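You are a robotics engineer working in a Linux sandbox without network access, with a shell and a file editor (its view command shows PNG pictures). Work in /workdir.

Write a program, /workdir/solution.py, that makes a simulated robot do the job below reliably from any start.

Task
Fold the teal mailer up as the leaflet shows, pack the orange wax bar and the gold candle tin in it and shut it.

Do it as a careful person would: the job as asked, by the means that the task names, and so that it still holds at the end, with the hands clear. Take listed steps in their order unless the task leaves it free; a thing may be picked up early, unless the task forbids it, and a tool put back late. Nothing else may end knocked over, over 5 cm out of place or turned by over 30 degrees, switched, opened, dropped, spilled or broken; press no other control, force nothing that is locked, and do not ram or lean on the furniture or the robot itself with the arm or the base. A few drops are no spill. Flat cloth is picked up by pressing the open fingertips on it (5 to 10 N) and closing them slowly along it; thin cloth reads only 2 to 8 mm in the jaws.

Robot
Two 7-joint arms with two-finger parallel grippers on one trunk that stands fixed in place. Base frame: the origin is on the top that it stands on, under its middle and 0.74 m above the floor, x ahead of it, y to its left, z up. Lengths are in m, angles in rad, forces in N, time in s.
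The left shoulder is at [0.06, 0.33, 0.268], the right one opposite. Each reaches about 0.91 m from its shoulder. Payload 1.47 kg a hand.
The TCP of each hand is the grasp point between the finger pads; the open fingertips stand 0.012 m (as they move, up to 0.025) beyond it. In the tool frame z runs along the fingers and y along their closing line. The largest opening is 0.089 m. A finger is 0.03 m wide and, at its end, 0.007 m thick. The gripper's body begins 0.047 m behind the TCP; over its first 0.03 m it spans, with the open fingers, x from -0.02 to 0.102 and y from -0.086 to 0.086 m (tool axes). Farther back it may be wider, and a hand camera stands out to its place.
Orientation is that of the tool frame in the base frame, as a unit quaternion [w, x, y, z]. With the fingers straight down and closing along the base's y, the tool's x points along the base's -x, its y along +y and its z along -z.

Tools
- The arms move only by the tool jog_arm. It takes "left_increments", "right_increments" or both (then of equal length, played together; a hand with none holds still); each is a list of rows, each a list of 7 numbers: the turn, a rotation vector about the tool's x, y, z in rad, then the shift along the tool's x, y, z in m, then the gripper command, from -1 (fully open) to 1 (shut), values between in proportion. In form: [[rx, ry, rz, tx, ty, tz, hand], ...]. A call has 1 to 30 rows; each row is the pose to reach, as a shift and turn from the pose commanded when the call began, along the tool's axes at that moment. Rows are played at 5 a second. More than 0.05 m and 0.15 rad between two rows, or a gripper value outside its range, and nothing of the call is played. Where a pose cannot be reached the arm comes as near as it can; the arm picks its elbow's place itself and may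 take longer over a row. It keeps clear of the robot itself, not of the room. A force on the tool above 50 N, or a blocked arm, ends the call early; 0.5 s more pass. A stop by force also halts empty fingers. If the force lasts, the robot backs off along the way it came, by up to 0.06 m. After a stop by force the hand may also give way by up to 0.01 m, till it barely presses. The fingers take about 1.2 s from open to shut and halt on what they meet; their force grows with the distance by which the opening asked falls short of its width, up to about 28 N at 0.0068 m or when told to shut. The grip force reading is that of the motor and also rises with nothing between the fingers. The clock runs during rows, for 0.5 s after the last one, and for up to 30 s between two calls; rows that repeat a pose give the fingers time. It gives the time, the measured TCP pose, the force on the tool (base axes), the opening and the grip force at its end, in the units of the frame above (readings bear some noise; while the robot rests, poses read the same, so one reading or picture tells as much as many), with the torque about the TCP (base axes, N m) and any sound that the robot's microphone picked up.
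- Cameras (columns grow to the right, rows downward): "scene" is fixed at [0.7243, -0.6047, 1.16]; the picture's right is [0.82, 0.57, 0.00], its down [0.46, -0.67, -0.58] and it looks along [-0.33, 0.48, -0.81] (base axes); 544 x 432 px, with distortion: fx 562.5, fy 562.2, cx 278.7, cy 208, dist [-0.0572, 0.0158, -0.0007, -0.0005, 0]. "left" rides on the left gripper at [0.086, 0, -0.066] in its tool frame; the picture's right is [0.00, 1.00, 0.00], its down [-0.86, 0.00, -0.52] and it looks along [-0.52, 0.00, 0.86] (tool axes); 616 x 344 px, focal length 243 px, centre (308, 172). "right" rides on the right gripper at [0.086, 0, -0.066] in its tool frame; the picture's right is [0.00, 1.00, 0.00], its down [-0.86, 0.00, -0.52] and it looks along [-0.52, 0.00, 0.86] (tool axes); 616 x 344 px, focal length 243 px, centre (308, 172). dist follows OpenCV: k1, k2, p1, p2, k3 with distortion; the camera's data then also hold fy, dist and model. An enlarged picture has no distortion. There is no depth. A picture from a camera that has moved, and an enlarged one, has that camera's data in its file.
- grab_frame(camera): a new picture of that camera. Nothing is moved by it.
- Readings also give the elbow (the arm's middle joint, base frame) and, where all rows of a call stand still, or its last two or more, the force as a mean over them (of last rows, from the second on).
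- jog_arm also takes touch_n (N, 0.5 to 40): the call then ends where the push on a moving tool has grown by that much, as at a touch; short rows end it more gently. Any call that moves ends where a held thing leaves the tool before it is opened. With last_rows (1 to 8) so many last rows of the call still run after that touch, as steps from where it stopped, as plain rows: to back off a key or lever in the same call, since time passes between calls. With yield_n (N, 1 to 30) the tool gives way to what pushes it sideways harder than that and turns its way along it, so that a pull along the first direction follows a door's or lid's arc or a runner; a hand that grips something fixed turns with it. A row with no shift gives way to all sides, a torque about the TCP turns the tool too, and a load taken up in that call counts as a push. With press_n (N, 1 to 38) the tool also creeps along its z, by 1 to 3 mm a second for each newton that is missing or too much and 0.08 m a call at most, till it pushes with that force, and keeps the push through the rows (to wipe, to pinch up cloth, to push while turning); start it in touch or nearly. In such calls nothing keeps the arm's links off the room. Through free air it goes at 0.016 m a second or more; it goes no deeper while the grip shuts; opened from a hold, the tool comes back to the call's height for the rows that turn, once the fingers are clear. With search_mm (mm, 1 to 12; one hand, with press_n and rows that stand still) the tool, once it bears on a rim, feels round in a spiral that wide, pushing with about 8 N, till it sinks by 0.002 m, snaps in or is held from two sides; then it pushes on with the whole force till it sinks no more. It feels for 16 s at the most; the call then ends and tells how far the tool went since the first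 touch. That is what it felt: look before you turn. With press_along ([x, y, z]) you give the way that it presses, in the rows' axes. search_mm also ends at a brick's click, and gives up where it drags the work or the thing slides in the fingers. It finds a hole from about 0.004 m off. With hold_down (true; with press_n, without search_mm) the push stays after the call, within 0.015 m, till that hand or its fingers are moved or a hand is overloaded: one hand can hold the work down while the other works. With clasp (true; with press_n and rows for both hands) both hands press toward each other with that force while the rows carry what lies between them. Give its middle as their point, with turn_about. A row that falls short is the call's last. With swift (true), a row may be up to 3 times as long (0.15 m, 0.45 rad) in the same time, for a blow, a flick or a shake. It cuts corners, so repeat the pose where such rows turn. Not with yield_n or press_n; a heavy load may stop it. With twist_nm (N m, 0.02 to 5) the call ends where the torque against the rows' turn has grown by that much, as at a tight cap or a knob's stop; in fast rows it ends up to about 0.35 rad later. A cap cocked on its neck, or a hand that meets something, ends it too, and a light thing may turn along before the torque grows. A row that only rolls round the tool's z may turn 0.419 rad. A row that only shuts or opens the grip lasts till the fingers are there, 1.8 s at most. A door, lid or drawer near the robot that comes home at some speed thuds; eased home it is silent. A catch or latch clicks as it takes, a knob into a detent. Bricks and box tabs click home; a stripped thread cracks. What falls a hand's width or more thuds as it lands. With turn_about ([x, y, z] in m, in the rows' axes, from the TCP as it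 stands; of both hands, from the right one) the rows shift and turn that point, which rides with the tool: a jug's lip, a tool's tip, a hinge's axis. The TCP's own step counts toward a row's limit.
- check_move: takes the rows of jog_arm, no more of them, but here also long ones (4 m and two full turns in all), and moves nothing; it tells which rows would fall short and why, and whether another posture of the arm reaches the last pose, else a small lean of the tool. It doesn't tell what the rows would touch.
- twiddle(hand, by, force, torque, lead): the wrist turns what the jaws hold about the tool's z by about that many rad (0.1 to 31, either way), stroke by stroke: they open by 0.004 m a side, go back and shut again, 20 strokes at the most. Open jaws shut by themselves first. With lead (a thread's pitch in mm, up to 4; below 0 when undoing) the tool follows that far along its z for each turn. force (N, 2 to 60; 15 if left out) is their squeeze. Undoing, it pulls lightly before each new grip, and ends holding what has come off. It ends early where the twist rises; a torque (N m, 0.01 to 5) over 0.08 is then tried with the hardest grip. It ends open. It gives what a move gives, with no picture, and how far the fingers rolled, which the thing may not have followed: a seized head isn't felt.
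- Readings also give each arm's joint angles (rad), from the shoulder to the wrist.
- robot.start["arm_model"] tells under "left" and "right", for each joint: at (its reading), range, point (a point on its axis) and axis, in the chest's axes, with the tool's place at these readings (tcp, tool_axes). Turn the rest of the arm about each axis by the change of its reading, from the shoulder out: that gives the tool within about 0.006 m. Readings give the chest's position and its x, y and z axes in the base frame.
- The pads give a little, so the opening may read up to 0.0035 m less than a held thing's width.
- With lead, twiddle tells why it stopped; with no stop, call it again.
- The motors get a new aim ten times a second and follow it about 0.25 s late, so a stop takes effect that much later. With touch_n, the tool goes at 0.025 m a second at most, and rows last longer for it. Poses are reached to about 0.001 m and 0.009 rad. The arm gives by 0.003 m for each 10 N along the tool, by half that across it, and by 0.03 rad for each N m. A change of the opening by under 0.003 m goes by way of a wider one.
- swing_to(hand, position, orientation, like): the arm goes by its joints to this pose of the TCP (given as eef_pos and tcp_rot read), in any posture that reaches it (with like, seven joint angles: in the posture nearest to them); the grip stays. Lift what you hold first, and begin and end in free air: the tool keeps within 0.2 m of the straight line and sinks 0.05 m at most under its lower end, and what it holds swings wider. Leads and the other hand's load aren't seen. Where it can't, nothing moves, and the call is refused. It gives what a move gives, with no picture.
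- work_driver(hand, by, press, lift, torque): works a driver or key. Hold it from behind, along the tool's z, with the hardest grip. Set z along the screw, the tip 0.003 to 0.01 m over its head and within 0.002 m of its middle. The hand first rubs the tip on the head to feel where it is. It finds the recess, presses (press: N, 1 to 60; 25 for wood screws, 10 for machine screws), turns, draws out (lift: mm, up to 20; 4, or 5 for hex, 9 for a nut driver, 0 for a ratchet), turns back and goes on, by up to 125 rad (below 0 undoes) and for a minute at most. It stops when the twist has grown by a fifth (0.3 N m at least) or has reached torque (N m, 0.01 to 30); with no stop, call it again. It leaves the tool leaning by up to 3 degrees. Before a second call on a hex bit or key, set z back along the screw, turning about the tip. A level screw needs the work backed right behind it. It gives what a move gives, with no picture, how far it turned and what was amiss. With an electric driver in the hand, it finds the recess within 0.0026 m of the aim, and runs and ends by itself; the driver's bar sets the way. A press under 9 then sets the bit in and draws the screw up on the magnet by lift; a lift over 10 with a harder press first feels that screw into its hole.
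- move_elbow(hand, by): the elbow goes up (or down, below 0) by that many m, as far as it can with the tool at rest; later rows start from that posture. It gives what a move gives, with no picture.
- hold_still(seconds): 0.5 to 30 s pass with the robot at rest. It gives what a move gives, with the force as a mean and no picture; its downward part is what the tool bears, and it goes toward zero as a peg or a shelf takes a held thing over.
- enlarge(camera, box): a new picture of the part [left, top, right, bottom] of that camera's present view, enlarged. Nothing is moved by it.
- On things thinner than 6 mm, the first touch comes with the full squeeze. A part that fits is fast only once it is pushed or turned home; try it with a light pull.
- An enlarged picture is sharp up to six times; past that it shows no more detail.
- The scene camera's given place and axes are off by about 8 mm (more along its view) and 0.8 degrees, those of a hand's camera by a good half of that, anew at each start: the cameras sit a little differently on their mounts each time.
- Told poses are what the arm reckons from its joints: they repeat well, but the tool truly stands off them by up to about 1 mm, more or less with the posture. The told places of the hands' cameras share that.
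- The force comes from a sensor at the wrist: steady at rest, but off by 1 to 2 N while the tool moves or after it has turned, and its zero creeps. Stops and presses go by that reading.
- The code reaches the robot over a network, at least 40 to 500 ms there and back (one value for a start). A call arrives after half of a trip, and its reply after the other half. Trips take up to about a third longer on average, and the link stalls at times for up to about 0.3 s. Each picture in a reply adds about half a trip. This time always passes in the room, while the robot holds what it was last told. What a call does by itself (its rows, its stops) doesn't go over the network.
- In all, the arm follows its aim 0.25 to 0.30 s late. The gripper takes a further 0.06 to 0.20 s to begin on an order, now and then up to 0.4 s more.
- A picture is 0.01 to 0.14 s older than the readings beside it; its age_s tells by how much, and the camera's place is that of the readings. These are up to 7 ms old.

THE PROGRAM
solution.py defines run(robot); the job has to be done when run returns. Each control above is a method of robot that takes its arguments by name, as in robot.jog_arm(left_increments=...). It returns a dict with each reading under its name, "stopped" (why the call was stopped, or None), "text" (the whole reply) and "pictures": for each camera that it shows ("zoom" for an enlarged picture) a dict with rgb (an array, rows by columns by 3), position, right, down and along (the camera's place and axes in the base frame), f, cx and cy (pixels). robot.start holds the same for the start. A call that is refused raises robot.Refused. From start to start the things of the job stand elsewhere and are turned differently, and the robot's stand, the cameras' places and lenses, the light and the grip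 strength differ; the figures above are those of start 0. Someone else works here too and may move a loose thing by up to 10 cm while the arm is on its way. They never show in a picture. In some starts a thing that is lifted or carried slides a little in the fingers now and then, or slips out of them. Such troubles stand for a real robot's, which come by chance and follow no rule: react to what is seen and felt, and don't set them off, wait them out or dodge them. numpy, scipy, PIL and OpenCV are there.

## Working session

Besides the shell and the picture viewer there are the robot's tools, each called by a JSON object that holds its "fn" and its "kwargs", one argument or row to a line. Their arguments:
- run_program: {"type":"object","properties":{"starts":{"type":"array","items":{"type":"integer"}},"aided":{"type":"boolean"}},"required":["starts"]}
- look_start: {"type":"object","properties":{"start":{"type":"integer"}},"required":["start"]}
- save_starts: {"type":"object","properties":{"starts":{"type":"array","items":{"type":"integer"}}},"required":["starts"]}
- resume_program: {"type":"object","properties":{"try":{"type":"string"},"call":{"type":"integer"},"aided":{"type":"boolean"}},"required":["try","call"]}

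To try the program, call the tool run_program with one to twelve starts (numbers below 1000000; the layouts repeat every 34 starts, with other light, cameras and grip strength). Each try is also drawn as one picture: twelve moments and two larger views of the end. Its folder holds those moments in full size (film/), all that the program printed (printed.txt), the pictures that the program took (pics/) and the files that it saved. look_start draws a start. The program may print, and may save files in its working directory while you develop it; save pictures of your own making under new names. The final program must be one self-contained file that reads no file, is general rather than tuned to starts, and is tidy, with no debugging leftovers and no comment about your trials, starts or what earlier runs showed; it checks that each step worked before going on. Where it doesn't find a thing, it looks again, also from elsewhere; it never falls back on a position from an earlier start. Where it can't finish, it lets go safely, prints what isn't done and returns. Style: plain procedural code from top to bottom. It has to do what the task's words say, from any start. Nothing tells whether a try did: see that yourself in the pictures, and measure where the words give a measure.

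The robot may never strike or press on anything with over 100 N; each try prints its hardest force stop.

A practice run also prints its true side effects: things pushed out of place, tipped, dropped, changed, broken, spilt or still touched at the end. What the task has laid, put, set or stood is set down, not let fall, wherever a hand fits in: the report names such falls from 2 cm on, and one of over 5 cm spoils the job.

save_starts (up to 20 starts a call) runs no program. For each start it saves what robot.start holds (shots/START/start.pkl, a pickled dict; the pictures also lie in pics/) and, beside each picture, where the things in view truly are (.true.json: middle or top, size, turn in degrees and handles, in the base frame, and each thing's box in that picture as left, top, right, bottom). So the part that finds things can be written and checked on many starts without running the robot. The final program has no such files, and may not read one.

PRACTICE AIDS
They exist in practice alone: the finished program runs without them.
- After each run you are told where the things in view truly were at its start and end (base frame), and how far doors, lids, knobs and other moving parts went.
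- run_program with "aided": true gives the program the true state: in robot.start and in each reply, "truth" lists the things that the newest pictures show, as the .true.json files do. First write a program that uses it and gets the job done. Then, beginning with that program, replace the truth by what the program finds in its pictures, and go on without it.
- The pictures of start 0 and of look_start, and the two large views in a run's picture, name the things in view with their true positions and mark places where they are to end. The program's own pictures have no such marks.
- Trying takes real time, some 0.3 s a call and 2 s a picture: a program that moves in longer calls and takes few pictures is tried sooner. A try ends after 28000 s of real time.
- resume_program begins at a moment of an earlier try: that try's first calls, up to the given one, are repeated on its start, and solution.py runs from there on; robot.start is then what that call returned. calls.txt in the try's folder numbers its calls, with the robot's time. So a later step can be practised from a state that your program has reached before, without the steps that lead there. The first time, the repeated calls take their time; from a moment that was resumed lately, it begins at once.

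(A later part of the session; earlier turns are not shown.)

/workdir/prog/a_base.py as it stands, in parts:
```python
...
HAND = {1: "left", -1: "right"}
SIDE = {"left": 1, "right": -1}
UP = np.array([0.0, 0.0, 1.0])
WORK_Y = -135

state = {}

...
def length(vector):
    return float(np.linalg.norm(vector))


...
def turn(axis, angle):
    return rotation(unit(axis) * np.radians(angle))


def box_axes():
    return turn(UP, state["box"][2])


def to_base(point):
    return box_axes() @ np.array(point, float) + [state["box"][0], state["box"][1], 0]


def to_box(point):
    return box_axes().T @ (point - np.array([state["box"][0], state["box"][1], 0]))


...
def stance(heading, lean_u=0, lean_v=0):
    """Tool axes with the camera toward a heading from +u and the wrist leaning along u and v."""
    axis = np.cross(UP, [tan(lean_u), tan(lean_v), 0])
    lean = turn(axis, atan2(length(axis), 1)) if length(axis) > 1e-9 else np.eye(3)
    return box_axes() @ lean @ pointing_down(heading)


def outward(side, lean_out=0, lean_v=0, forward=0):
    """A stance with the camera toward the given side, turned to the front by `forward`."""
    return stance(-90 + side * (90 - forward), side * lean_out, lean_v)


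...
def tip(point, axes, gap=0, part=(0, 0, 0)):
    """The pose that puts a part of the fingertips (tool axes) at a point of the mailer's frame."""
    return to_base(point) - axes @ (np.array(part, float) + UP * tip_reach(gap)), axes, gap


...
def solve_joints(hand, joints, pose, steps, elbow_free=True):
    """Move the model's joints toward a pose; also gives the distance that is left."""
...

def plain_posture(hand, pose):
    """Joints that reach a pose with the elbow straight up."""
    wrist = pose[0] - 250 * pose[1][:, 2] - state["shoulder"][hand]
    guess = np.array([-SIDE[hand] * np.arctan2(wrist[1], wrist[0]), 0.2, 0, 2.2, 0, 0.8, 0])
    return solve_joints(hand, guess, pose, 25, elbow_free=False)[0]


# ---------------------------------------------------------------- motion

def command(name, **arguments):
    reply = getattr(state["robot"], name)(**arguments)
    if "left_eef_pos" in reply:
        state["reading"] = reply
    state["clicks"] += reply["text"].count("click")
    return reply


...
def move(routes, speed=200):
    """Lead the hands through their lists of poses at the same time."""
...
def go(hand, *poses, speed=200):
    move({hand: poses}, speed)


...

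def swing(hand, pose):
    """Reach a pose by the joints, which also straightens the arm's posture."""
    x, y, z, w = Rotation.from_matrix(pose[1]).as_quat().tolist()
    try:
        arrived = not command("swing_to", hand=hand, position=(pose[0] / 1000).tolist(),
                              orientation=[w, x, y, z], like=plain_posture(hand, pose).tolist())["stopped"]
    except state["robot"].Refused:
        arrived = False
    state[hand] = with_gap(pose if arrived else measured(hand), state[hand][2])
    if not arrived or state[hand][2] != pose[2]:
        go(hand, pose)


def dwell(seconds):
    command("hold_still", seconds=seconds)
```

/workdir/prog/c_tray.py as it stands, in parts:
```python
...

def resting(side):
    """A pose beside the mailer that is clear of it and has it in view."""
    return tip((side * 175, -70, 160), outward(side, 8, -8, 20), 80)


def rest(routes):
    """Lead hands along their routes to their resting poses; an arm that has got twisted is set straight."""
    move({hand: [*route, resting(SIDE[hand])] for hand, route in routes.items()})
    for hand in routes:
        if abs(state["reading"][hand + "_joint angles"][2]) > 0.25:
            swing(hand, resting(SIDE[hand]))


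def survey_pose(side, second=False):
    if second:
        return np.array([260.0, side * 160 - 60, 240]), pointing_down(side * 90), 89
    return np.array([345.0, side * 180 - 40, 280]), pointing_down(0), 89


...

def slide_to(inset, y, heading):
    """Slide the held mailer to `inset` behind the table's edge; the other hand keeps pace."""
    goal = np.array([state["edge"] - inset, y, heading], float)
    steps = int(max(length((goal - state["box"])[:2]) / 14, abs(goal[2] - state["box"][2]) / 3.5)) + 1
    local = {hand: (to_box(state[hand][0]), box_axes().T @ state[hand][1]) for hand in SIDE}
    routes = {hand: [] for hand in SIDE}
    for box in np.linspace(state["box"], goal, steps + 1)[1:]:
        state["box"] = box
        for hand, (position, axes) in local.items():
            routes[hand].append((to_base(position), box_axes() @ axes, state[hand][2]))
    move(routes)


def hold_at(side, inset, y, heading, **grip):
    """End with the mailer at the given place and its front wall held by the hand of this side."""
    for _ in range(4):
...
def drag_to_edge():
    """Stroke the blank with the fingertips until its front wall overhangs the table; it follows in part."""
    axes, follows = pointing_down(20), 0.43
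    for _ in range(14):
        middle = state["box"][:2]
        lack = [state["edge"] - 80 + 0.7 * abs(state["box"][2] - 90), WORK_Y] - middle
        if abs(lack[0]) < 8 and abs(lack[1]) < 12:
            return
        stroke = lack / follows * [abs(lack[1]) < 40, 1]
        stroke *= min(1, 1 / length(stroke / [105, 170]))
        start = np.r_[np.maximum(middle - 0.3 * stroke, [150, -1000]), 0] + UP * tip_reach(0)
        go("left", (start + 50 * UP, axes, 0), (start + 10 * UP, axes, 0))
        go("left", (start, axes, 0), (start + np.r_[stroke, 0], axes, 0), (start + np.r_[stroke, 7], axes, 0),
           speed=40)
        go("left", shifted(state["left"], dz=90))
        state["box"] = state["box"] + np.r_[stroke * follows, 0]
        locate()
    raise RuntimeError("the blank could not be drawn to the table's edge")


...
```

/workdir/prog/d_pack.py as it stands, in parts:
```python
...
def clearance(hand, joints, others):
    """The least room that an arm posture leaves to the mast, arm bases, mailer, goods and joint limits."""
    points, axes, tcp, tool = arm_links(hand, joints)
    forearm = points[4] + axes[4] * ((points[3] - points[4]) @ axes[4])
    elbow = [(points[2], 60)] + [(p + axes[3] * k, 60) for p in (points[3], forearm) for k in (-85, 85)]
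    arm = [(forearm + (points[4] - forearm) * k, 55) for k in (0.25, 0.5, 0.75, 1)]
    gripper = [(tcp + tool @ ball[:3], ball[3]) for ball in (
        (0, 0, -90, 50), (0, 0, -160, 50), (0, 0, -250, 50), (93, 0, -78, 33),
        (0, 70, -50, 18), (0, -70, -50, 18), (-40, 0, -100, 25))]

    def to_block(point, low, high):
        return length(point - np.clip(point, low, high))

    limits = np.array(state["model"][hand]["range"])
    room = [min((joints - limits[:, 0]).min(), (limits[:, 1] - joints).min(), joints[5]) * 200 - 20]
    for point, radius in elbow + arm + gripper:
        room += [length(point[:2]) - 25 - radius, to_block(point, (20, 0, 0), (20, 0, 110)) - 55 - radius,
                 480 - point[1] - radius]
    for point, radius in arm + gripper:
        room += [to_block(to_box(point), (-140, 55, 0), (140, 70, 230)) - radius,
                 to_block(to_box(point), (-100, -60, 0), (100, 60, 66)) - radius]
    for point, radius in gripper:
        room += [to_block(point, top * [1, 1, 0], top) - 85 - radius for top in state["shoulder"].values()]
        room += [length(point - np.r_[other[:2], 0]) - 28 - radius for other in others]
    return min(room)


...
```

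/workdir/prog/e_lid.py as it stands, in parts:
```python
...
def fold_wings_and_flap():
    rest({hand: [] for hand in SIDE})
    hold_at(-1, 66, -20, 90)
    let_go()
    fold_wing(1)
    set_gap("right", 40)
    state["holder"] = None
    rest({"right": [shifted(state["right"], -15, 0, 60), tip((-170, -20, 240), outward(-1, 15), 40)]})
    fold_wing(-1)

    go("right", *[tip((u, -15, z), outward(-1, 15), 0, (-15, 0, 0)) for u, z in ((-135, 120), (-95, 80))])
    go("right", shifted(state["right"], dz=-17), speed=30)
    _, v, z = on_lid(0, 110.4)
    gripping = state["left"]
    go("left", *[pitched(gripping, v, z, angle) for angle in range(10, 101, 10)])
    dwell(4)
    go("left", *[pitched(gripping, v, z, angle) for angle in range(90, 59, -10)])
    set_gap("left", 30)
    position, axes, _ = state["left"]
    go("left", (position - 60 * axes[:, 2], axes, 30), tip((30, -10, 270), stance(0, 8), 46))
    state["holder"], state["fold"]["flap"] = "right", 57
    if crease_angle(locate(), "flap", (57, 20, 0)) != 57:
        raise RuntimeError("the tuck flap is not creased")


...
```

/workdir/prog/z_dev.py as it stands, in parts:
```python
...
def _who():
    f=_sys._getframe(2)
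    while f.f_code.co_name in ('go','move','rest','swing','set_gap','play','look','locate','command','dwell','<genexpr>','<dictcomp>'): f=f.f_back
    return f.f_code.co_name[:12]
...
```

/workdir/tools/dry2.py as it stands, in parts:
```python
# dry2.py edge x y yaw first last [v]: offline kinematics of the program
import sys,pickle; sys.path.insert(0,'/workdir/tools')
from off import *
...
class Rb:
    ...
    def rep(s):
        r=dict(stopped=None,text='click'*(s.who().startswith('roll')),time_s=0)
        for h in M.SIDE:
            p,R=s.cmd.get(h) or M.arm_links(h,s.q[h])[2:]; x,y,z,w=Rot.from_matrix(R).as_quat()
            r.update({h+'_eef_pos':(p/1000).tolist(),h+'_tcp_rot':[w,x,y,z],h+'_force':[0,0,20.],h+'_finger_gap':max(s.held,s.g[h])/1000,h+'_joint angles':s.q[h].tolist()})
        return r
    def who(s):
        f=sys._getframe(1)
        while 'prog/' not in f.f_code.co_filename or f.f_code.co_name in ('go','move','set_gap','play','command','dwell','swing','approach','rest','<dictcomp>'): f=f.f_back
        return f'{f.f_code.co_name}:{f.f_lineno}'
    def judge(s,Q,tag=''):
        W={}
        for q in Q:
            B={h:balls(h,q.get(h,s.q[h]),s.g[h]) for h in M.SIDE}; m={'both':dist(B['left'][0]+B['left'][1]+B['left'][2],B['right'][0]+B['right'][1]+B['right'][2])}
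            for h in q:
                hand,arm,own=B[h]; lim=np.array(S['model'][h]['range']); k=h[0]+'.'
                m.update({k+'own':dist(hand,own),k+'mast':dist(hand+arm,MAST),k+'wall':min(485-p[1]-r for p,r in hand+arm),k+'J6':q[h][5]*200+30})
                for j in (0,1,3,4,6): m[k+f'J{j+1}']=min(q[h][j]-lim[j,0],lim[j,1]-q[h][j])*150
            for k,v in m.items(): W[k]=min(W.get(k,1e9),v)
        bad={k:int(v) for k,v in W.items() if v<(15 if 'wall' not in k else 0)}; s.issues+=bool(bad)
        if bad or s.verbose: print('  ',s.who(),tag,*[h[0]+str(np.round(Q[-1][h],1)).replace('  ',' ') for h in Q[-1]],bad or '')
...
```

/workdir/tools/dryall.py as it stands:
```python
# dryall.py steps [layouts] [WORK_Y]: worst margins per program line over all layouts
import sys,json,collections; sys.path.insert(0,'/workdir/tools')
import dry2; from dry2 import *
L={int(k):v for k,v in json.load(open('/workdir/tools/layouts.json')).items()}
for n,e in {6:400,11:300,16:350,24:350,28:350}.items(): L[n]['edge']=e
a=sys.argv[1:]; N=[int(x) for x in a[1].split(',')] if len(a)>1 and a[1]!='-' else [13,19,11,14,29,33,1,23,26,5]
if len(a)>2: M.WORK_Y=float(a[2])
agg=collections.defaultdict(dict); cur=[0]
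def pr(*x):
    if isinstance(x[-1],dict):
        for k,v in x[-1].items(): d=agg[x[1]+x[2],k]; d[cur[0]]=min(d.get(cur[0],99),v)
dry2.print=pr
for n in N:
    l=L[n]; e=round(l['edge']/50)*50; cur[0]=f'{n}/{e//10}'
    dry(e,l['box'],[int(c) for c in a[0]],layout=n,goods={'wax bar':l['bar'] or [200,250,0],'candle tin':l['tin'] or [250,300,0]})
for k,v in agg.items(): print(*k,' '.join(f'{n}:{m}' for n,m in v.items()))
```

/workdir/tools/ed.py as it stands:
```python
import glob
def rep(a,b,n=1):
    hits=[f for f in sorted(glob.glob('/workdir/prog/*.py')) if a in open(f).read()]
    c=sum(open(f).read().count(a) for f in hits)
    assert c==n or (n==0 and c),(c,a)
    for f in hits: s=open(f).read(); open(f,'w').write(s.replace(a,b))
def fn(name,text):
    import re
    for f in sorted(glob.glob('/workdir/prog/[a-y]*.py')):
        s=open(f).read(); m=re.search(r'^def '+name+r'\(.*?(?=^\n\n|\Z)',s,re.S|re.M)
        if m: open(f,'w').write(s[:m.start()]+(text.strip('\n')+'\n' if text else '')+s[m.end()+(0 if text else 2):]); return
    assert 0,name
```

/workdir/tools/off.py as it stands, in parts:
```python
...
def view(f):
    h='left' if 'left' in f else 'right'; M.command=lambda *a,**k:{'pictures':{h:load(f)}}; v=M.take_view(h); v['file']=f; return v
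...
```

View /workdir/view/a.png

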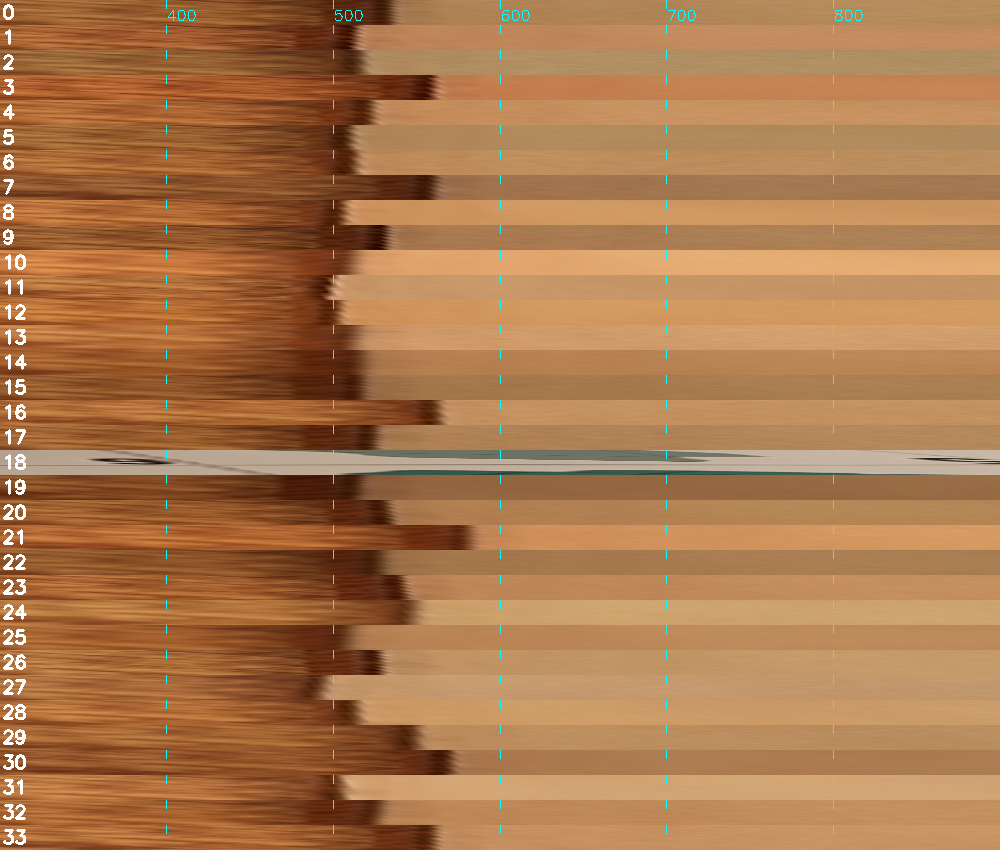

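```bash
cd /workdir && sed -i 's/485-p\[1\]-r/465-p[1]-r/' tools/dry2.py && python - <<'P'
import sys; sys.path.insert(0,'/workdir/tools')
from ed import *
rep('WORK_Y = -135\n','WORK_Y = -135\nELBOW_TURN = {"left": 0.45, "right": 0.0}\n')
rep('''    """Joints that reach a pose with the elbow straight up."""''','''    """Joints that reach a pose with the elbow up, the left one turned away from the room's wall."""''')
rep('''    guess = np.array([-SIDE[hand] * np.arctan2(wrist[1], wrist[0]), 0.2, 0, 2.2, 0, 0.8, 0])''','''    bearing = -SIDE[hand] * np.arctan2(wrist[1], wrist[0])
    guess = np.array([bearing - ELBOW_TURN[hand], 0.2, ELBOW_TURN[hand], 2.2, 0, 0.8, 0])''')
rep('"_joint angles"][2]) > 0.25','"_joint angles"][2] - ELBOW_TURN[hand]) > 0.2')
rep('hold_at(-1, 66, -20, 90)','hold_at(-1, 62, -35, 90)')
rep('np.array([260.0, side * 160 - 60, 240])','np.array([275.0, side * 150 - 70, 240])')
rep('480 - point[1] - radius','485 - point[1] - radius')
P
python tools/dryall.py 0123467;  python tools/dry2.py 300,166,-48,104 012 12
```

```text
survey:128swing l.wall 13/30:-1 14/35:-1 29/35:-34 33/35:-63 1/40:-9 23/40:-7 26/40:-7
drag_to_edge:155 l.mast 13/30:-31 19/30:-37 11/30:-22 14/35:-36 29/35:-13 33/35:-22 1/40:-36 23/40:-43 26/40:-47 5/40:-13
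drag_to_edge:156 l.mast 13/30:-35 19/30:-39 11/30:-38 14/35:-41 29/35:-39 33/35:-37 1/40:-53 23/40:-52 26/40:-51 5/40:-39
drag_to_edge:158 l.mast 13/30:-3 19/30:-6 11/30:-25 14/35:-26 29/35:-22 33/35:-23 1/40:-41 23/40:-39 26/40:-38 5/40:-29
raise_front_wall:191 r.own 13/30:10
slide_to:79 l.J6 13/30:0 19/30:0 11/30:0 14/35:10 29/35:10 33/35:9
fold_wing:33 l.wall 13/30:-21 19/30:-21 11/30:-21
fold_wing:34 l.wall 13/30:-2 19/30:-2 11/30:-2
hold_flap:12 l.wall 13/30:-1 19/30:-1 11/30:-1
fold_wings_and_flap:54 r.J4 13/30:14 19/30:14 11/30:14
raise_front_wall:181 l.mast 19/30:1 11/30:-21 14/35:-8 1/40:-21 23/40:-13 26/40:-7 5/40:2
raise_front_wall:184 l.mast 19/30:-17 11/30:-30 14/35:-21 29/35:7 33/35:1 1/40:-34 23/40:-25 26/40:-10 5/40:-4
raise_front_wall:191 l.mast 19/30:-4 11/30:-21 14/35:-14 33/35:11 1/40:-23 23/40:-20 26/40:7 5/40:14
raise_back_wall:238 l.wall 19/30:-49 33/35:-37
raise_back_wall:234 r.J4 14/35:14 29/35:13 33/35:14 26/40:14 5/40:14
edge 300.0 yaw 104.0
   survey:128 swing l[ 0. -0.5 0.4 2.3 0.2 1.3 0.4] {'l.wall': -1}
   raise_front_wall:177 swing r[ 0.1 -0.7 0.  2.6 -0.  1.2 0.9] 
   drag_to_edge:155  l[-0.3 -0.3 1.7 2.7 0.6 0.5 1.2] 
   drag_to_edge:156  l[-0.9 -0.7 2.2 2.  0.7 0.8 1.2] {'l.mast': -38}
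   drag_to_edge:158  l[-0.8 -0.5 2.1 2.  0.6 1.  1.3] {'l.mast': -25}
   drag_to_edge:155  l[-0.8 -0.5 2.2 2.3 0.7 0.7 1.2] {'l.mast': -22}
   drag_to_edge:156  l[-1.1 -0.7 2.2 2.1 0.7 0.8 1. ] {'l.mast': -26}
   drag_to_edge:158  l[-1. -0.5 2.1 2.  0.5 0.9 1.1] {'l.mast': 0}
   drag_to_edge:155  l[-0.9 -0.6 2.2 2.2 0.7 0.7 1.1] {'l.mast': -13}
   drag_to_edge:156  l[-1.1 -0.6 2.2 2.1 0.7 0.8 1. ] {'l.mast': -19}
   drag_to_edge:158  l[-0.9 -0.5 2.  2.  0.5 0.9 1.2] {'l.mast': -3}
   raise_front_wall:181  l[-0.6 -0.5 2.  2.4 0.8 0.3 1.6] r[0.3 0.6 0.1 1.7 0.1 1.6 0.2] {'l.mast': -21}
   raise_front_wall:184  l[-0.8 -0.6 2.3 2.4 1.  0.2 1.5] {'l.mast': -30}
   raise_front_wall:186  r[0.4 0.7 0.1 1.9 0.1 1.3 0.2] 
   raise_front_wall:187  r[0.4 0.4 0.1 2.2 0.2 1.3 0.2] 
   overfold:119  r[0.4 0.4 0.1 2.3 0.2 1.3 0.2] 
   overfold:119  r[0.4 0.4 0.1 2.3 0.2 1.3 0.2] 
   raise_front_wall:189  r[0.4 0.5 0.1 2. 0.2 1.4 0.2] 
   raise_front_wall:191  l[ 0. -0.6 0.8 2.6 0.7 1.1 1.8] r[ 0.1 -0.4 -0.  2.6 0.1 1.1 1. ] {'l.mast': -21}
   raise_front_wall:191 swing l[ 0.4 -0.5 0.4 2.6 0.5 1.  2. ] 
   hold_front:49  r[ 0.3 -0.5 0.2 2.9 0.5 0.8 1.4] 
   hold_front:51  r[ 0.3 -0.3 0.2 2.9 0.7 0.5 1.2] 
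   hold_front:52  r[ 0.3 -0.3 0.2 2.9 0.7 0.5 1.2] 
   slide_to:79  l[ 0.3 -0.2 0.4 2.4 0.3 1.  1.7] r[ 0.3 -0.2 0.2 2.9 0.7 0.4 1.4] 
   let_go:64  r[ 0.3 -0.2 0.2 2.9 0.7 0.4 1.4] 
   let_go:66  r[ 0. -0.5 -0.1 2.7 0.1 1.1 1.1] 
   hold_front:49  l[ 0.5 0.3 0.6 2.1 -0.2 0.8 2.8] 
   hold_front:51  l[ 0.5 0.4 0.5 2.1 -0.3 0.7 2.8] 
   hold_front:52  l[ 0.5 0.4 0.5 2.1 -0.3 0.7 2.8] 
   slide_to:79  l[ 0.5 0.5 0.5 2.1 -0.3 0.7 2.8] r[ 0. -0.4 -0.1 2.6 0.1 1.1 1.1] 
   raise_back_wall:220  r[ 1.3 -1. -0.2 2.7 -0.2 1.4 -1.3] 
   raise_back_wall:220  r[ 1.6 -0.4 0.8 2.6 -0.3 1.4 -0.7] 
   raise_back_wall:222  l[ 0.3 1.  0.6 1.5 -0.  1.3 2.4] 
   raise_back_wall:223  r[ 1.6 -0.5 0.7 2.8 -0.3 1.2 -0.8] 
   raise_back_wall:224  l[ 0.3 0.9 0.6 1.6 -0.  1.2 2.4] 
   raise_back_wall:226  l[0.3 0.8 0.6 1.7 0. 1.1 2.5] r[ 1.6 -0.5 0.8 2.7 -0.3 1.3 -0.8] 
   raise_back_wall:227  l[0.3 0.8 0.6 1.7 0. 1.1 2.5] 
   raise_back_wall:229  l[-0.1 -0.1 1.1 2.7 1.8 0.4 0.9] 
   raise_back_wall:230  l[-0.  0.2 1.  2.6 2.  0.2 0.5] 
   raise_back_wall:234  r[ 0.9 -0.3 0.8 3. -1.2 0.6 -0.4] 
   raise_back_wall:235  r[ 0.8 -0.3 0.4 3. -1.1 0.4 -0.9] 
   overfold:119  r[ 0.9 -0.3 0.3 3. -0.9 0.3 -1.1] 
   overfold:119  r[ 0.9 -0.2 0.3 3. -0.9 0.3 -1.2] 
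   raise_back_wall:237  r[ 0.9 -0.3 0.8 3. -1.2 0.6 -0.4] 
   raise_back_wall:238  l[-0.4 -0.4 1.  2.4 0.6 1.1 1.5] r[ 1.5 -0.9 -0.1 2.5 -0.  1.5 -1.7] 
   raise_back_wall:241 swing r[ 0.3 -0.6 0.  2.2 0.2 1.6 1.5] 
   raise_back_wall:241  r[ 0.3 -0.6 -0.  2.2 0.2 1.6 1.5] 
   raise_back_wall:242  l[-0.4 -0.4 1.  2.4 0.6 1.1 1.5] r[ 0.2 -0.6 -0.2 2.7 0.  1.2 1.2] 
   raise_back_wall:242 swing l[ 0.3 -0.2 0.4 2.4 0.4 1.  1.7] 
   raise_back_wall:242 swing r[-0. -0.6 0.  2.7 0.1 1.2 1.1] 
   time 144
```

```bash
cd /workdir && python - <<'P'
import sys; sys.path.insert(0,'/workdir/tools')
from ed import *
rep('ELBOW_TURN = {"left": 0.45, "right": 0.0}\n','')
fn('plain_posture','''
def plain_posture(hand, pose):
    """Joints that reach a pose with the elbow up; a left elbow that leans back is turned off the room's wall."""
    wrist = pose[0] - 250 * pose[1][:, 2] - state["shoulder"][hand]
    guess = np.array([-SIDE[hand] * np.arctan2(wrist[1], wrist[0]), 0.2, 0, 2.2, 0, 0.8, 0])
    joints = solve_joints(hand, guess, pose, 20, elbow_free=False)[0]
    twist = np.interp(joints[1], [-0.45, -0.1], [0.55, 0]) * (hand == "left")
    return solve_joints(hand, joints + [-twist, 0, twist, 0, 0, 0, 0], pose, 8, elbow_free=False)[0]
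''')
rep('''        if abs(state["reading"][hand + "_joint angles"][2] - ELBOW_TURN[hand]) > 0.2:
            swing(hand, resting(SIDE[hand]))''','''        untwist(hand)''')
rep('''    """Lead hands along their routes to their resting poses; an arm that has got twisted is set straight."""''','''    """Lead hands along their routes to their resting poses."""''')
rep('''def dwell(''','''def untwist(hand):
    if abs(state["reading"][hand + "_joint angles"][2] - plain_posture(hand, state[hand])[2]) > 0.2:
        swing(hand, state[hand])


def dwell(''')
rep('''        go("left", (start + 50 * UP, axes, 0), (start + 10 * UP, axes, 0))
''','''        swing("left", (start + 90 * UP, axes, 0))
        go("left", (start + 10 * UP, axes, 0))
''')
rep('np.array([345.0, side * 180 - 40, 280])','np.array([355.0, side * 170 - 55, 280])')
P
sed -i "s/'approach','rest',/'approach','rest','untwist',/" tools/dry2.py; sed -i "s/'rest','swing',/'rest','swing','untwist',/" prog/z_dev.py
python tools/dryall.py 0123467 13,19,11,14,29,33,28,12,1,23,26,5,15,31
```

```text
survey:127swing l.wall 13/30:0 14/35:0 29/35:-33 33/35:-62 1/40:-8 23/40:-5 26/40:-6 15/40:-7 31/40:-1
raise_front_wall:191 r.own 13/30:10
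raise_back_wall:238 l.wall 13/30:-2 11/30:-49
slide_to:78 l.J6 13/30:8 19/30:9 11/30:9
slide_to:78 l.wall 13/30:-3 19/30:-3 11/30:-3
fold_wing:33 l.wall 13/30:-51 19/30:-51 11/30:-51 14/35:-32 29/35:-32 33/35:-32 28/35:-32 12/35:-32 1/40:-7 23/40:-7 26/40:-7 5/40:-7 15/40:-7 31/40:-7
fold_wing:34 l.wall 13/30:-36 19/30:-36 11/30:-36 14/35:-18 29/35:-18 33/35:-18 28/35:-18 12/35:-18
fold_wing:36 l.wall 13/30:-18 19/30:-18 11/30:-18 14/35:-3 29/35:-3 33/35:-3 28/35:-3 12/35:-3
fold_wings_and_flap:54 r.J4 13/30:14 19/30:14 11/30:14
raise_front_wall:191 l.wall 11/30:-45 14/35:-12 1/40:-22 23/40:-14
raise_front_wall:191swing l.wall 11/30:-43 14/35:-9 1/40:-20 23/40:-11
raise_back_wall:234 r.J4 14/35:14 29/35:13 33/35:14 28/35:13 12/35:14 26/40:14 5/40:14 31/40:14
survey:127swing l.mast 28/35:0
hold_flap:12 l.wall 1/40:-14 23/40:-13 26/40:-14 5/40:-13 15/40:-13 31/40:-14
hold_flap:14 l.wall 1/40:-2 23/40:-2 26/40:-2 5/40:-2 15/40:-2 31/40:-2
```

```bash
cd /workdir && python - <<'P'
import sys; sys.path.insert(0,'/workdir/tools')
from ed import *
rep('[-0.45, -0.1], [0.55, 0]','[-0.3, 0], [0.62, 0]')
rep('plain_posture(hand, state[hand])[2]) > 0.2','plain_posture(hand, state[hand])[2]) > 0.12')
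fn('resting','''
def resting(side):
    """A pose beside the mailer that is clear of it and has it in view."""
    ahead = max(0, side * (state["box"][2] - 90))
    return tip(turn(UP, -side * ahead) @ [side * 175, -70, 160], outward(side, 8, -8, 20 + ahead), 80)
''')
fn('slide_to','''
def slide_to(inset, y, heading):
    """Slide the held mailer to `inset` behind the table's edge; the other hand keeps pace."""
    goal = np.array([state["edge"] - inset, y, heading], float)
    steps = int(max(length((goal - state["box"])[:2]) / 14, abs(goal[2] - state["box"][2]) / 3.5)) + 1
    position, axes, gap = state[state["holder"]]
    position, axes, routes = to_box(position), box_axes().T @ axes, {hand: [] for hand in SIDE}
    for box in np.linspace(state["box"], goal, steps + 1)[1:]:
        state["box"] = box
        for hand, route in routes.items():
            holding = to_base(position), box_axes() @ axes, gap
            route.append(holding if hand == state["holder"] else resting(SIDE[hand]))
    move(routes)
    untwist(HAND[-SIDE[state["holder"]]])
''')
P
python tools/dryall.py 0123467 13,19,11,14,29,33,28,12,1,23,26,5,15,31
```

```text
raise_back_wall:241 l.wall 13/30:-2
slide_to:80 l.J6 13/30:0 19/30:0 11/30:0
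shut_lid:80 l.mast 13/30:-11 19/30:-12 11/30:-11
shut_lid:83 l.mast 13/30:-11 19/30:-12 11/30:-11
shut_lid:84 l.mast 13/30:-4 19/30:-4 11/30:-3
raise_front_wall:194 l.wall 11/30:-10
raise_front_wall:194swing l.wall 11/30:-7
fold_wings_and_flap:54 r.J4 11/30:14
raise_back_wall:237 r.J4 14/35:14 29/35:14 33/35:14 28/35:14 12/35:14 26/40:14 5/40:14 31/40:14
shut_lid:84 l.wall 14/35:-95 29/35:-94 33/35:-94 28/35:-95 12/35:-94
survey:130swing l.wall 29/35:-33 33/35:-60 1/40:-7 23/40:-5 26/40:-5 15/40:-6 31/40:0
survey:130swing l.mast 28/35:-5
```

```bash
cd /workdir && python tools/dry2.py 300,182,-130,60/350,192,-83,90/400,247,-39,86 0123467 7 | grep -v "^   raise\|slide"; cat src/e19.py src/e20.py | cut -c1-220
```

```text
edge 300.0 yaw 60.0
   shut_lid:79  l[-0.1 -1.2 1.1 2.5 1.  1.3 2.1] 
   shut_lid:80  l[-0.9 -0.7 1.7 2.3 1.  1.3 1.7] {'l.mast': -11}
   shut_lid:82  r[ 0.6 -0.6 0.2 2.9 0.7 0.6 1.9] 
   shut_lid:83  l[-0.9 -0.7 1.7 2.3 1.  1.3 1.7] {'l.mast': -11}
   shut_lid:84  l[-0.5 -0.8 0.9 2.6 0.8 1.3 1.1] {'l.mast': -4}
   shut_lid:85  r[ 0.7 -0.4 0.2 3.  0.8 0.4 1.7] 
   shut_lid:87  r[ 0.3 -0.6 -0.  2.7 0.2 1.1 1.4] 
   time 394
edge 350.0 yaw 90.0
   shut_lid:79  l[-0. -0.8 1.  2.5 0.7 1.  2.1] 
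   shut_lid:80  l[-1.3 -0.4 2.  2.2 0.8 1.2 1.8] 
   shut_lid:82  r[ 0.5 -0.4 0.1 2.8 0.6 0.6 1.8] 
   shut_lid:83  l[-1.3 -0.4 2.  2.2 0.8 1.2 1.8] 
   shut_lid:84  l[-1.6 0.5 2.1 2.5 -0.3 1.  2. ] {'l.wall': -94}
   shut_lid:85  r[ 0.6 -0.3 0.1 2.8 0.7 0.4 1.6] 
   shut_lid:87  r[ 0.3 -0.4 -0.1 2.6 0.2 1.1 1.4] 
   time 394
edge 400.0 yaw 86.0
   shut_lid:79  l[ 0.4 -0.4 0.7 2.5 0.2 0.8 2.4] 
   shut_lid:80  l[0.2 0.3 0.5 2. 0.2 1. 2.2] 
   shut_lid:82  r[ 0.4 -0.2 0.2 2.7 0.6 0.6 1.7] 
   shut_lid:83  l[0.2 0.3 0.5 2. 0.2 1. 2.2] 
   shut_lid:84  l[-0. -0.1 0.4 2.3 0.3 1.  1.5] 
   shut_lid:85  r[ 0.4 -0.1 0.2 2.7 0.7 0.5 1.6] 
   shut_lid:87  r[ 0.2 -0.2 0.  2.4 0.2 1.1 1.3] 
   time 395
def run(robot):
    begin(robot)
    S['show']='F B lid lw rw tk'
    R=O(180,-15)
    go('right',P(-130,-15,120,R,0,-15),P(-95,-15,80,R,0,-15))
    go('right',P(-95,-15,63,R,0,-15),speed=0.03)
    crease_flap('left'); snap('right')
    go('left',P(30,-10,270,O(0,8)),P(10,50,250,cup(88,40)[1],46),cup(88,58)); snap('left')
    for e,phi in ((75,75),(60,100),(45,108),(35,108),(28,108),(20,108)):
        go('left',cup(e,phi),speed=0.06)
        if e in (60,35,20): snap('left'); zoom(W(0,0,70),0.15)
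def run(robot):
    begin(robot)
    S['show']='F B lid lw rw tk'
    R=O(180,-20)
    def lid(e,r=80,d=0): return P(-62,61.5-r*cos(e),65.5+r*sin(e)+d,R,0,15)
    go('right',rel('right',dz=45),lid(22,d=12),lid(22))
    go('left',rel('left',gap=60)); go('left',rel('left',du=10,dv=-15,dz=50),P(120,-20,170,O(0,8)))
    go('right',lid(10),speed=0.04); go('right',lid(0),speed=0.04); go('right',lid(0,d=-3),speed=0.04); snap('left'); wait(5)
    go('right',lid(0,d=40)); snap('left'); wait(10); wait(30); zoom(W(0,0,50),0.14)
```

```bash
cd /workdir && python - <<'P'
import sys; sys.path.insert(0,'/workdir/tools')
from ed import *
rep('def plain_posture(hand, pose):','def plain_posture(hand, pose, twist=0.62):')
rep('twist = np.interp(joints[1], [-0.3, 0], [0.62, 0]) * (hand == "left")','twist *= np.clip(-joints[1] / 0.3, 0, 1) * (hand == "left")')
rep('def swing(hand, pose):','def swing(hand, pose, twist=0.62):')
rep('''    try:
        arrived = not command("swing_to", hand=hand, position=(pose[0] / 1000).tolist(),
                              orientation=[w, x, y, z], like=plain_posture(hand, pose).tolist())["stopped"]''','''    like = plain_posture(hand, pose, twist).tolist()
    try:
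        arrived = not command("swing_to", hand=hand, position=(pose[0] / 1000).tolist(),
                              orientation=[w, x, y, z], like=like)["stopped"]''')
rep('''    go("left", (position - 60 * axes[:, 2], axes, 30), tip((30, -10, 270), stance(0, 8), 46))
''','''    go("left", (position - 60 * axes[:, 2], axes, 30), tip((30, -10, 270), stance(0, 8), 46))
    swing("left", state["left"], twist=0.3)
''')
P
python tools/dryall.py 0123467 13,19,11,14,29,33,28,12,1,23,26,5,15,31; tools/mk 5
cat > tools/s <<'P'
#!/bin/bash
# s [run] [pattern] [width]
cd /workdir/runs; r=${1:-l}; [ $r = l ] && r=$(ls | tail -1 | cut -c1-3); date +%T
for d in ${r}*; do echo "#### $d"; grep -E "${2:-.}" $d/say.txt | cut -c1-${3:-260}; done
P
```

```text
raise_back_wall:241 l.wall 13/30:-2
slide_to:80 l.J6 13/30:0 19/30:0 11/30:0
shut_lid:80 l.wall 13/30:-5 19/30:-5 11/30:-5
shut_lid:85 l.wall 13/30:-3 19/30:-3 11/30:-3
raise_front_wall:194 l.wall 11/30:-10
raise_front_wall:194swing l.wall 11/30:-7
fold_wings_and_flap:54 r.J4 11/30:14
raise_back_wall:237 r.J4 14/35:14 29/35:14 33/35:14 28/35:14 12/35:14 26/40:14 5/40:14 31/40:14
survey:130swing l.wall 29/35:-33 33/35:-60 1/40:-7 23/40:-5 26/40:-5 15/40:-6 31/40:0
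survey:130swing l.mast 28/35:-5
```

{"fn": "run_program", "kwargs": {
  "starts": [13,14,1],
  "aided": true
}}

```text
start 13: the program ran to its end; ended at 124 s after 74 calls; force stops 0; side effects: post box right dust is still touched; picture: runs/044_start13/film.png
truly, at the start (base frame, m): teal mailer middle [0.182, -0.13, 0.002], turned 60.0 degrees; orange wax bar middle [0.078, 0.227, 0.009], turned -34.0 degrees; teal mailer inside top [0.179, -0.128, 0.003], turned 60.0 degrees; gold candle tin middle [0.229, 0.197, 0.01], turned 6.0 degrees; teal mailer right front ear middle [0.317, -0.07, 0.002], turned to -0.0 degrees (shut 90.0, open 0.0); teal mailer front wall middle [0.258, -0.174, 0.002], turned to 0.0 degrees (shut 90.0, open 0.0); teal mailer right inner wall middle [0.282, 0.042, 0.002], turned to 0.0 degrees (shut 90.0, open 0.0); teal mailer right outer wall middle [0.247, -0.018, 0.002], turned to -0.0 degrees (shut 90.0, open 0.0); teal mailer right wall top middle [0.265, 0.013, 0.002], turned to 0.0 degrees (shut 90.0, open 0.0); teal mailer left front ear middle [0.197, -0.277, 0.002], turned to -0.0 degrees (shut 90.0, open 0.0); teal mailer left outer wall middle [0.117, -0.243, 0.002], turned to 0.0 degrees (shut 90.0, open 0.0); teal mailer right back ear middle [0.167, 0.017, 0.002], turned to 0.0 degrees (shut 90.0, open 0.0); teal mailer back wall middle [0.106, -0.086, 0.002], turned to -0.0 degrees (shut 90.0, open 0.0); teal mailer left wall top middle [0.1, -0.273, 0.002], turned to 0.0 degrees (shut 90.0, open 0.0)
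truly, at the end (base frame, m): teal mailer middle [0.252, -0.133, 0.009], turned 88.0 degrees; orange wax bar middle [0.078, 0.227, 0.009], turned -34.0 degrees; teal mailer inside top [0.248, -0.133, 0.012], turned 88.0 degrees; gold candle tin middle [0.229, 0.197, 0.01], turned 6.0 degrees; teal mailer left front ear middle [0.318, -0.255, 0.028], turned to -11.2 degrees (shut 90.0, open 0.0); teal mailer right front ear middle [0.328, -0.016, 0.027], turned to -11.2 degrees (shut 90.0, open 0.0); teal mailer right wall top middle [0.259, 0.032, 0.008], turned to 0.6 degrees (shut 90.0, open 0.0); teal mailer right inner wall middle [0.26, 0.066, 0.008], turned to 0.1 degrees (shut 90.0, open 0.0); teal mailer left wall top middle [0.245, -0.297, 0.011], turned to 0.0 degrees (shut 90.0, open 0.0); teal mailer left inner wall middle [0.243, -0.332, 0.011], turned to 0.0 degrees (shut 90.0, open 0.0); teal mailer right outer wall middle [0.257, -0.003, 0.009], turned to -0.2 degrees (shut 90.0, open 0.0); teal mailer left outer wall middle [0.246, -0.263, 0.01], turned to 0.3 degrees (shut 90.0, open 0.0); teal mailer right back ear middle [0.171, -0.009, 0.023], turned to 0.1 degrees (shut 90.0, open 0.0); teal mailer left back ear middle [0.161, -0.249, 0.024], turned to 0.0 degrees (shut 90.0, open 0.0); teal mailer front wall middle [0.319, -0.136, 0.03], turned to 77.8 degrees (shut 90.0, open 0.0); teal mailer right lid wing middle [0.085, -0.015, 0.04], turned to 1.7 degrees (shut 90.0, open 0.0)
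truly, parts that move: teal mailer right front ear turns from 90 (shut) to 0 (open) degrees: -0 at the start, -27.9 to -0 on the way, -11.2 at the end; teal mailer front wall turns from 90 (shut) to 0 (open) degrees: 0 at the start, 0 to 147 on the way, 77.8 at the end; teal mailer right inner wall turns from 90 (shut) to 0 (open) degrees: 0 at the start, 0 to 0.1 on the way, 0.1 at the end; teal mailer right outer wall turns from 90 (shut) to 0 (open) degrees: -0 at the start, -0.2 to 0.6 on the way, -0.2 at the end; teal mailer right wall top turns from 90 (shut) to 0 (open) degrees: 0 at the start, 0 to 0.7 on the way, 0.6 at the end; teal mailer left front ear turns from 90 (shut) to 0 (open) degrees: -0 at the start, -27.9 to -0 on the way, -11.2 at the end; teal mailer left outer wall turns from 90 (shut) to 0 (open) degrees: 0 at the start, 0 to 0.3 on the way, 0.3 at the end; teal mailer right back ear turns from 90 (shut) to 0 (open) degrees: 0 at the start, 0 to 0.1 on the way, 0.1 at the end

start 14: the program ran to its end; ended at 244 s after 135 calls; force stops 0; side effects: post box front is still touched; picture: runs/044_start14/film.png
truly, at the start (base frame, m): teal mailer middle [0.183, -0.141, 0.002], turned 102.0 degrees; orange wax bar middle [0.199, 0.263, 0.009], turned 49.0 degrees; teal mailer inside top [0.179, -0.142, 0.003], turned 102.0 degrees; gold candle tin middle [0.305, 0.139, 0.01], turned 160.0 degrees; teal mailer left front ear middle [0.293, -0.24, 0.002], turned to -0.0 degrees (shut 90.0, open 0.0); teal mailer front wall middle [0.269, -0.123, 0.002], turned to 0.0 degrees (shut 90.0, open 0.0); teal mailer left outer wall middle [0.211, -0.268, 0.002], turned to 0.0 degrees (shut 90.0, open 0.0); teal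 mailer left wall top middle [0.218, -0.303, 0.002], turned to 0.0 degrees (shut 90.0, open 0.0); teal mailer left inner wall middle [0.225, -0.336, 0.002], turned to 0.0 degrees (shut 90.0, open 0.0); teal mailer right front ear middle [0.242, -0.006, 0.002], turned to -0.0 degrees (shut 90.0, open 0.0); teal mailer right inner wall middle [0.141, 0.053, 0.002], turned to 0.0 degrees (shut 90.0, open 0.0); teal mailer right wall top middle [0.148, 0.02, 0.002], turned to 0.0 degrees (shut 90.0, open 0.0); teal mailer right outer wall middle [0.156, -0.014, 0.002], turned to -0.0 degrees (shut 90.0, open 0.0); teal mailer left back ear middle [0.124, -0.277, 0.002], turned to 0.0 degrees (shut 90.0, open 0.0); teal mailer back wall middle [0.097, -0.16, 0.002], turned to -0.0 degrees (shut 90.0, open 0.0)
truly, at the end (base frame, m): teal mailer middle [0.315, -0.112, 0.002], turned 70.0 degrees; teal mailer inside top [0.312, -0.11, 0.003], turned 70.0 degrees; gold candle tin middle [0.305, 0.139, 0.01], turned 160.0 degrees; teal mailer front wall middle [0.369, -0.131, 0.034], turned to 89.4 degrees (shut 90.0, open 0.0); teal mailer left front ear middle [0.311, -0.221, 0.033], turned to 68.5 degrees (shut 90.0, open 0.0); teal mailer right lid wing middle [0.278, 0.019, 0.117], turned to -3.2 degrees (shut 90.0, open 0.0); teal mailer left back ear middle [0.246, -0.191, 0.036], turned to 83.1 degrees (shut 90.0, open 0.0); teal mailer left outer wall middle [0.271, -0.234, 0.002], turned to 0.0 degrees (shut 90.0, open 0.0); teal mailer back wall middle [0.257, -0.09, 0.033], turned to 79.2 degrees (shut 90.0, open 0.0); teal mailer lid middle [0.241, -0.085, 0.117], turned to 0.6 degrees (shut 90.0, open 0.0); teal mailer left lid wing middle [0.204, -0.188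, 0.118], turned to 1.2 degrees (shut 90.0, open 0.0); teal mailer right front ear middle [0.382, -0.025, 0.033], turned to 69.4 degrees (shut 90.0, open 0.0); teal mailer left inner wall middle [0.247, -0.299, 0.002], turned to -0.0 degrees (shut 90.0, open 0.0); teal mailer right back ear middle [0.313, -0.007, 0.036], turned to 83.2 degrees (shut 90.0, open 0.0); teal mailer right inner wall middle [0.383, 0.076, 0.002], turned to -0.0 degrees (shut 90.0, open 0.0); teal mailer right wall top middle [0.372, 0.043, 0.002], turned to 0.5 degrees (shut 90.0, open 0.0)
truly, parts that move: teal mailer left front ear turns from 90 (shut) to 0 (open) degrees: -0 at the start, -10.1 to 147.9 on the way, 68.5 at the end; teal mailer front wall turns from 90 (shut) to 0 (open) degrees: 0 at the start, 0 to 139.8 on the way, 89.4 at the end; teal mailer left outer wall turns from 90 (shut) to 0 (open) degrees: 0 at the start, 0 to 0.5 on the way, 0 at the end; teal mailer left wall top turns from 90 (shut) to 0 (open) degrees: 0 at the start, 0 to 0 on the way, -0 at the end; teal mailer left inner wall turns from 90 (shut) to 0 (open) degrees: 0 at the start, 0 to 0 on the way, -0 at the end; teal mailer right front ear turns from 90 (shut) to 0 (open) degrees: -0 at the start, -10.1 to 150.2 on the way, 69.4 at the end; teal mailer right inner wall turns from 90 (shut) to 0 (open) degrees: 0 at the start, 0 to 0 on the way, -0 at the end; teal mailer right wall top turns from 90 (shut) to 0 (open) degrees: 0 at the start, 0 to 0.5 on the way, 0.5 at the end

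start 1: the program ran to its end; ended at 357 s after 200 calls; force stops 0; side effects: post box front is still touched; picture: runs/044_start1/film.png
truly, at the start (base frame, m): teal mailer middle [0.181, -0.077, 0.002], turned 122.0 degrees; orange wax bar middle [0.212, 0.272, 0.009], turned -130.0 degrees; teal mailer inside top [0.178, -0.079, 0.003], turned 122.0 degrees; gold candle tin middle [0.284, 0.117, 0.01], turned -51.0 degrees; teal mailer left front ear middle [0.318, -0.132, 0.002], turned to -0.0 degrees (shut 90.0, open 0.0); teal mailer front wall middle [0.255, -0.03, 0.002], turned to 0.0 degrees (shut 90.0, open 0.0); teal mailer left outer wall middle [0.25, -0.187, 0.002], turned to 0.0 degrees (shut 90.0, open 0.0); teal mailer left wall top middle [0.269, -0.216, 0.002], turned to 0.0 degrees (shut 90.0, open 0.0); teal mailer left inner wall middle [0.287, -0.245, 0.002], turned to 0.0 degrees (shut 90.0, open 0.0); teal mailer left back ear middle [0.172, -0.224, 0.002], turned to 0.0 degrees (shut 90.0, open 0.0); teal mailer right front ear middle [0.19, 0.071, 0.002], turned to -0.0 degrees (shut 90.0, open 0.0); teal mailer back wall middle [0.106, -0.124, 0.002], turned to -0.0 degrees (shut 90.0, open 0.0); teal mailer right outer wall middle [0.112, 0.033, 0.002], turned to -0.0 degrees (shut 90.0, open 0.0); teal mailer right wall top middle [0.093, 0.063, 0.002], turned to 0.0 degrees (shut 90.0, open 0.0); teal mailer left lid wing middle [0.092, -0.263, 0.002], turned to 0.0 degrees (shut 90.0, open 0.0)
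truly, at the end (base frame, m): teal mailer middle [0.368, -0.135, 0.002], turned 90.0 degrees; orange wax bar middle [0.212, 0.272, 0.009], turned -130.0 degrees; teal mailer inside top [0.364, -0.135, 0.004], turned 90.0 degrees; gold candle tin middle [0.283, 0.122, 0.01], turned -53.0 degrees; teal mailer front wall middle [0.425, -0.135, 0.034], turned to 89.2 degrees (shut 90.0, open 0.0); teal mailer left front ear middle [0.402, -0.239, 0.033], turned to 70.1 degrees (shut 90.0, open 0.0); teal mailer back wall middle [0.306, -0.136, 0.033], turned to 80.8 degrees (shut 90.0, open 0.0); teal mailer right front ear middle [0.406, -0.023, 0.033], turned to 47.6 degrees (shut 90.0, open 0.0); teal mailer right back ear middle [0.33, -0.036, 0.036], turned to 80.2 degrees (shut 90.0, open 0.0); teal mailer left back ear middle [0.332, -0.233, 0.035], turned to 83.4 degrees (shut 90.0, open 0.0); teal mailer left outer wall middle [0.369, -0.265, 0.002], turned to 0.6 degrees (shut 90.0, open 0.0); teal mailer right outer wall middle [0.367, -0.005, 0.005], turned to 4.7 degrees (shut 90.0, open 0.0); teal mailer lid middle [0.293, -0.136, 0.118], turned to 0.7 degrees (shut 90.0, open 0.0); teal mailer right inner wall middle [0.367, 0.02, 0.042], turned to 62.5 degrees (shut 90.0, open 0.0); teal mailer left wall top middle [0.369, -0.3, 0.002], turned to 0.1 degrees (shut 90.0, open 0.0); teal mailer right lid wing middle [0.291, -0.026, 0.119], turned to -1.3 degrees (shut 90.0, open 0.0)
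truly, parts that move: teal mailer left front ear turns from 90 (shut) to 0 (open) degrees: -0 at the start, -7.6 to 150.6 on the way, 70.1 at the end; teal mailer front wall turns from 90 (shut) to 0 (open) degrees: 0 at the start, 0 to 138.6 on the way, 89.2 at the end; teal mailer left outer wall turns from 90 (shut) to 0 (open) degrees: 0 at the start, 0 to 1.2 on the way, 0.6 at the end; teal mailer left wall top turns from 90 (shut) to 0 (open) degrees: 0 at the start, 0 to 0.1 on the way, 0.1 at the end; teal mailer left inner wall turns from 90 (shut) to 0 (open) degrees: 0 at the start, 0 to 0 on the way, -0 at the end; teal mailer left back ear turns from 90 (shut) to 0 (open) degrees: 0 at the start, -25.9 to 144.9 on the way, 83.4 at the end; teal mailer right front ear turns from 90 (shut) to 0 (open) degrees: -0 at the start, -7.6 to 150 on the way, 47.6 at the end; teal mailer back wall turns from 90 (shut) to 0 (open) degrees: -0 at the start, -1.3 to 147.1 on the way, 80.8 at the end
```

```bash
cd /workdir && tools/s l '==|!!|FAILED|check|Error|line'
```

```text
03:19:10
#### 044_start1
== 0 survey call 0 edge None 
== 1 raise_front_wall call 10 edge 401.0 M(181 -77 2 122 0) bar(212 272 9 -130 0) tin(284 117 10 -51 0)
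   check front 85 (0 -307 -871)
== 2 raise_back_wall call 58 edge 401.0 F=82 M(338 -145 2 119 0) bar(212 272 9 -130 0) tin(284 117 10 -51 0)
   check back 85 (0 -975 -1282)
== 3 fold_all_ears call 106 edge 401.0 F=81 B=86 be-=-11 be+=-11 M(343 -134 2 91 0) bar(212 272 9 -130 0) tin(283 122 10 -53 0)
   check fe- 85 (0 0 -1)
   check be- 85 (0 -50 -96)
   check fe+ 85 (0 0 -2)
   check be+ 85 (0 -68 -133)
== 4 roll_both_side_walls call 161 edge 401.0 F=89 B=86 fe-=70 fe+=69 be-=84 be+=80 M(365 -113 2 70 0) bar(212 272 9 -130 0) tin(283 122 10 -53 0)
FAILED RuntimeError('the tabs of a side wall did not click home')
#### 044_start13
== 0 survey call 0 edge None 
== 1 raise_front_wall call 10 edge 303.0 M(182 -130 2 60 0) bar(78 227 9 -34 0) tin(229 197 10 6 0)
   check front 85 (0 -348 -927)
== 2 raise_back_wall call 32 edge 303.0 F=86 fe-=-11 fe+=-11 M(240 -140 2 61 0) bar(78 227 9 -34 0) tin(229 197 10 6 0)
FAILED RuntimeError('the mailer is not seen in the shape that it should have')
#### 044_start14
== 0 survey call 0 edge None 
== 1 raise_front_wall call 10 edge 351.0 M(183 -141 2 102 0) bar(199 263 9 49 0) tin(305 139 10 160 0)
   check front 85 (0 -420 -820)
== 2 raise_back_wall call 39 edge 351.0 F=82 M(285 -140 2 102 0) bar(199 263 9 49 0) tin(305 139 10 160 0)
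   check back 85 (0 -967 -1323)
== 3 fold_all_ears call 86 edge 351.0 F=81 B=85 be-=-10 be+=-10 w+=-3 M(294 -134 2 91 0) bar(199 263 9 49 0) tin(305 139 10 160 0)
   check fe- 85 (0 0 -2)
   check be- 85 (0 -36 -77)
   check fe+ 85 (0 0 6)
   check be+ 85 (0 -73 -159)
FAILED RuntimeError('a move ended early: stopped in row 8 (left hand): the arm was blocked (forearm on something outside); the commanded pose is now the measured one')
```

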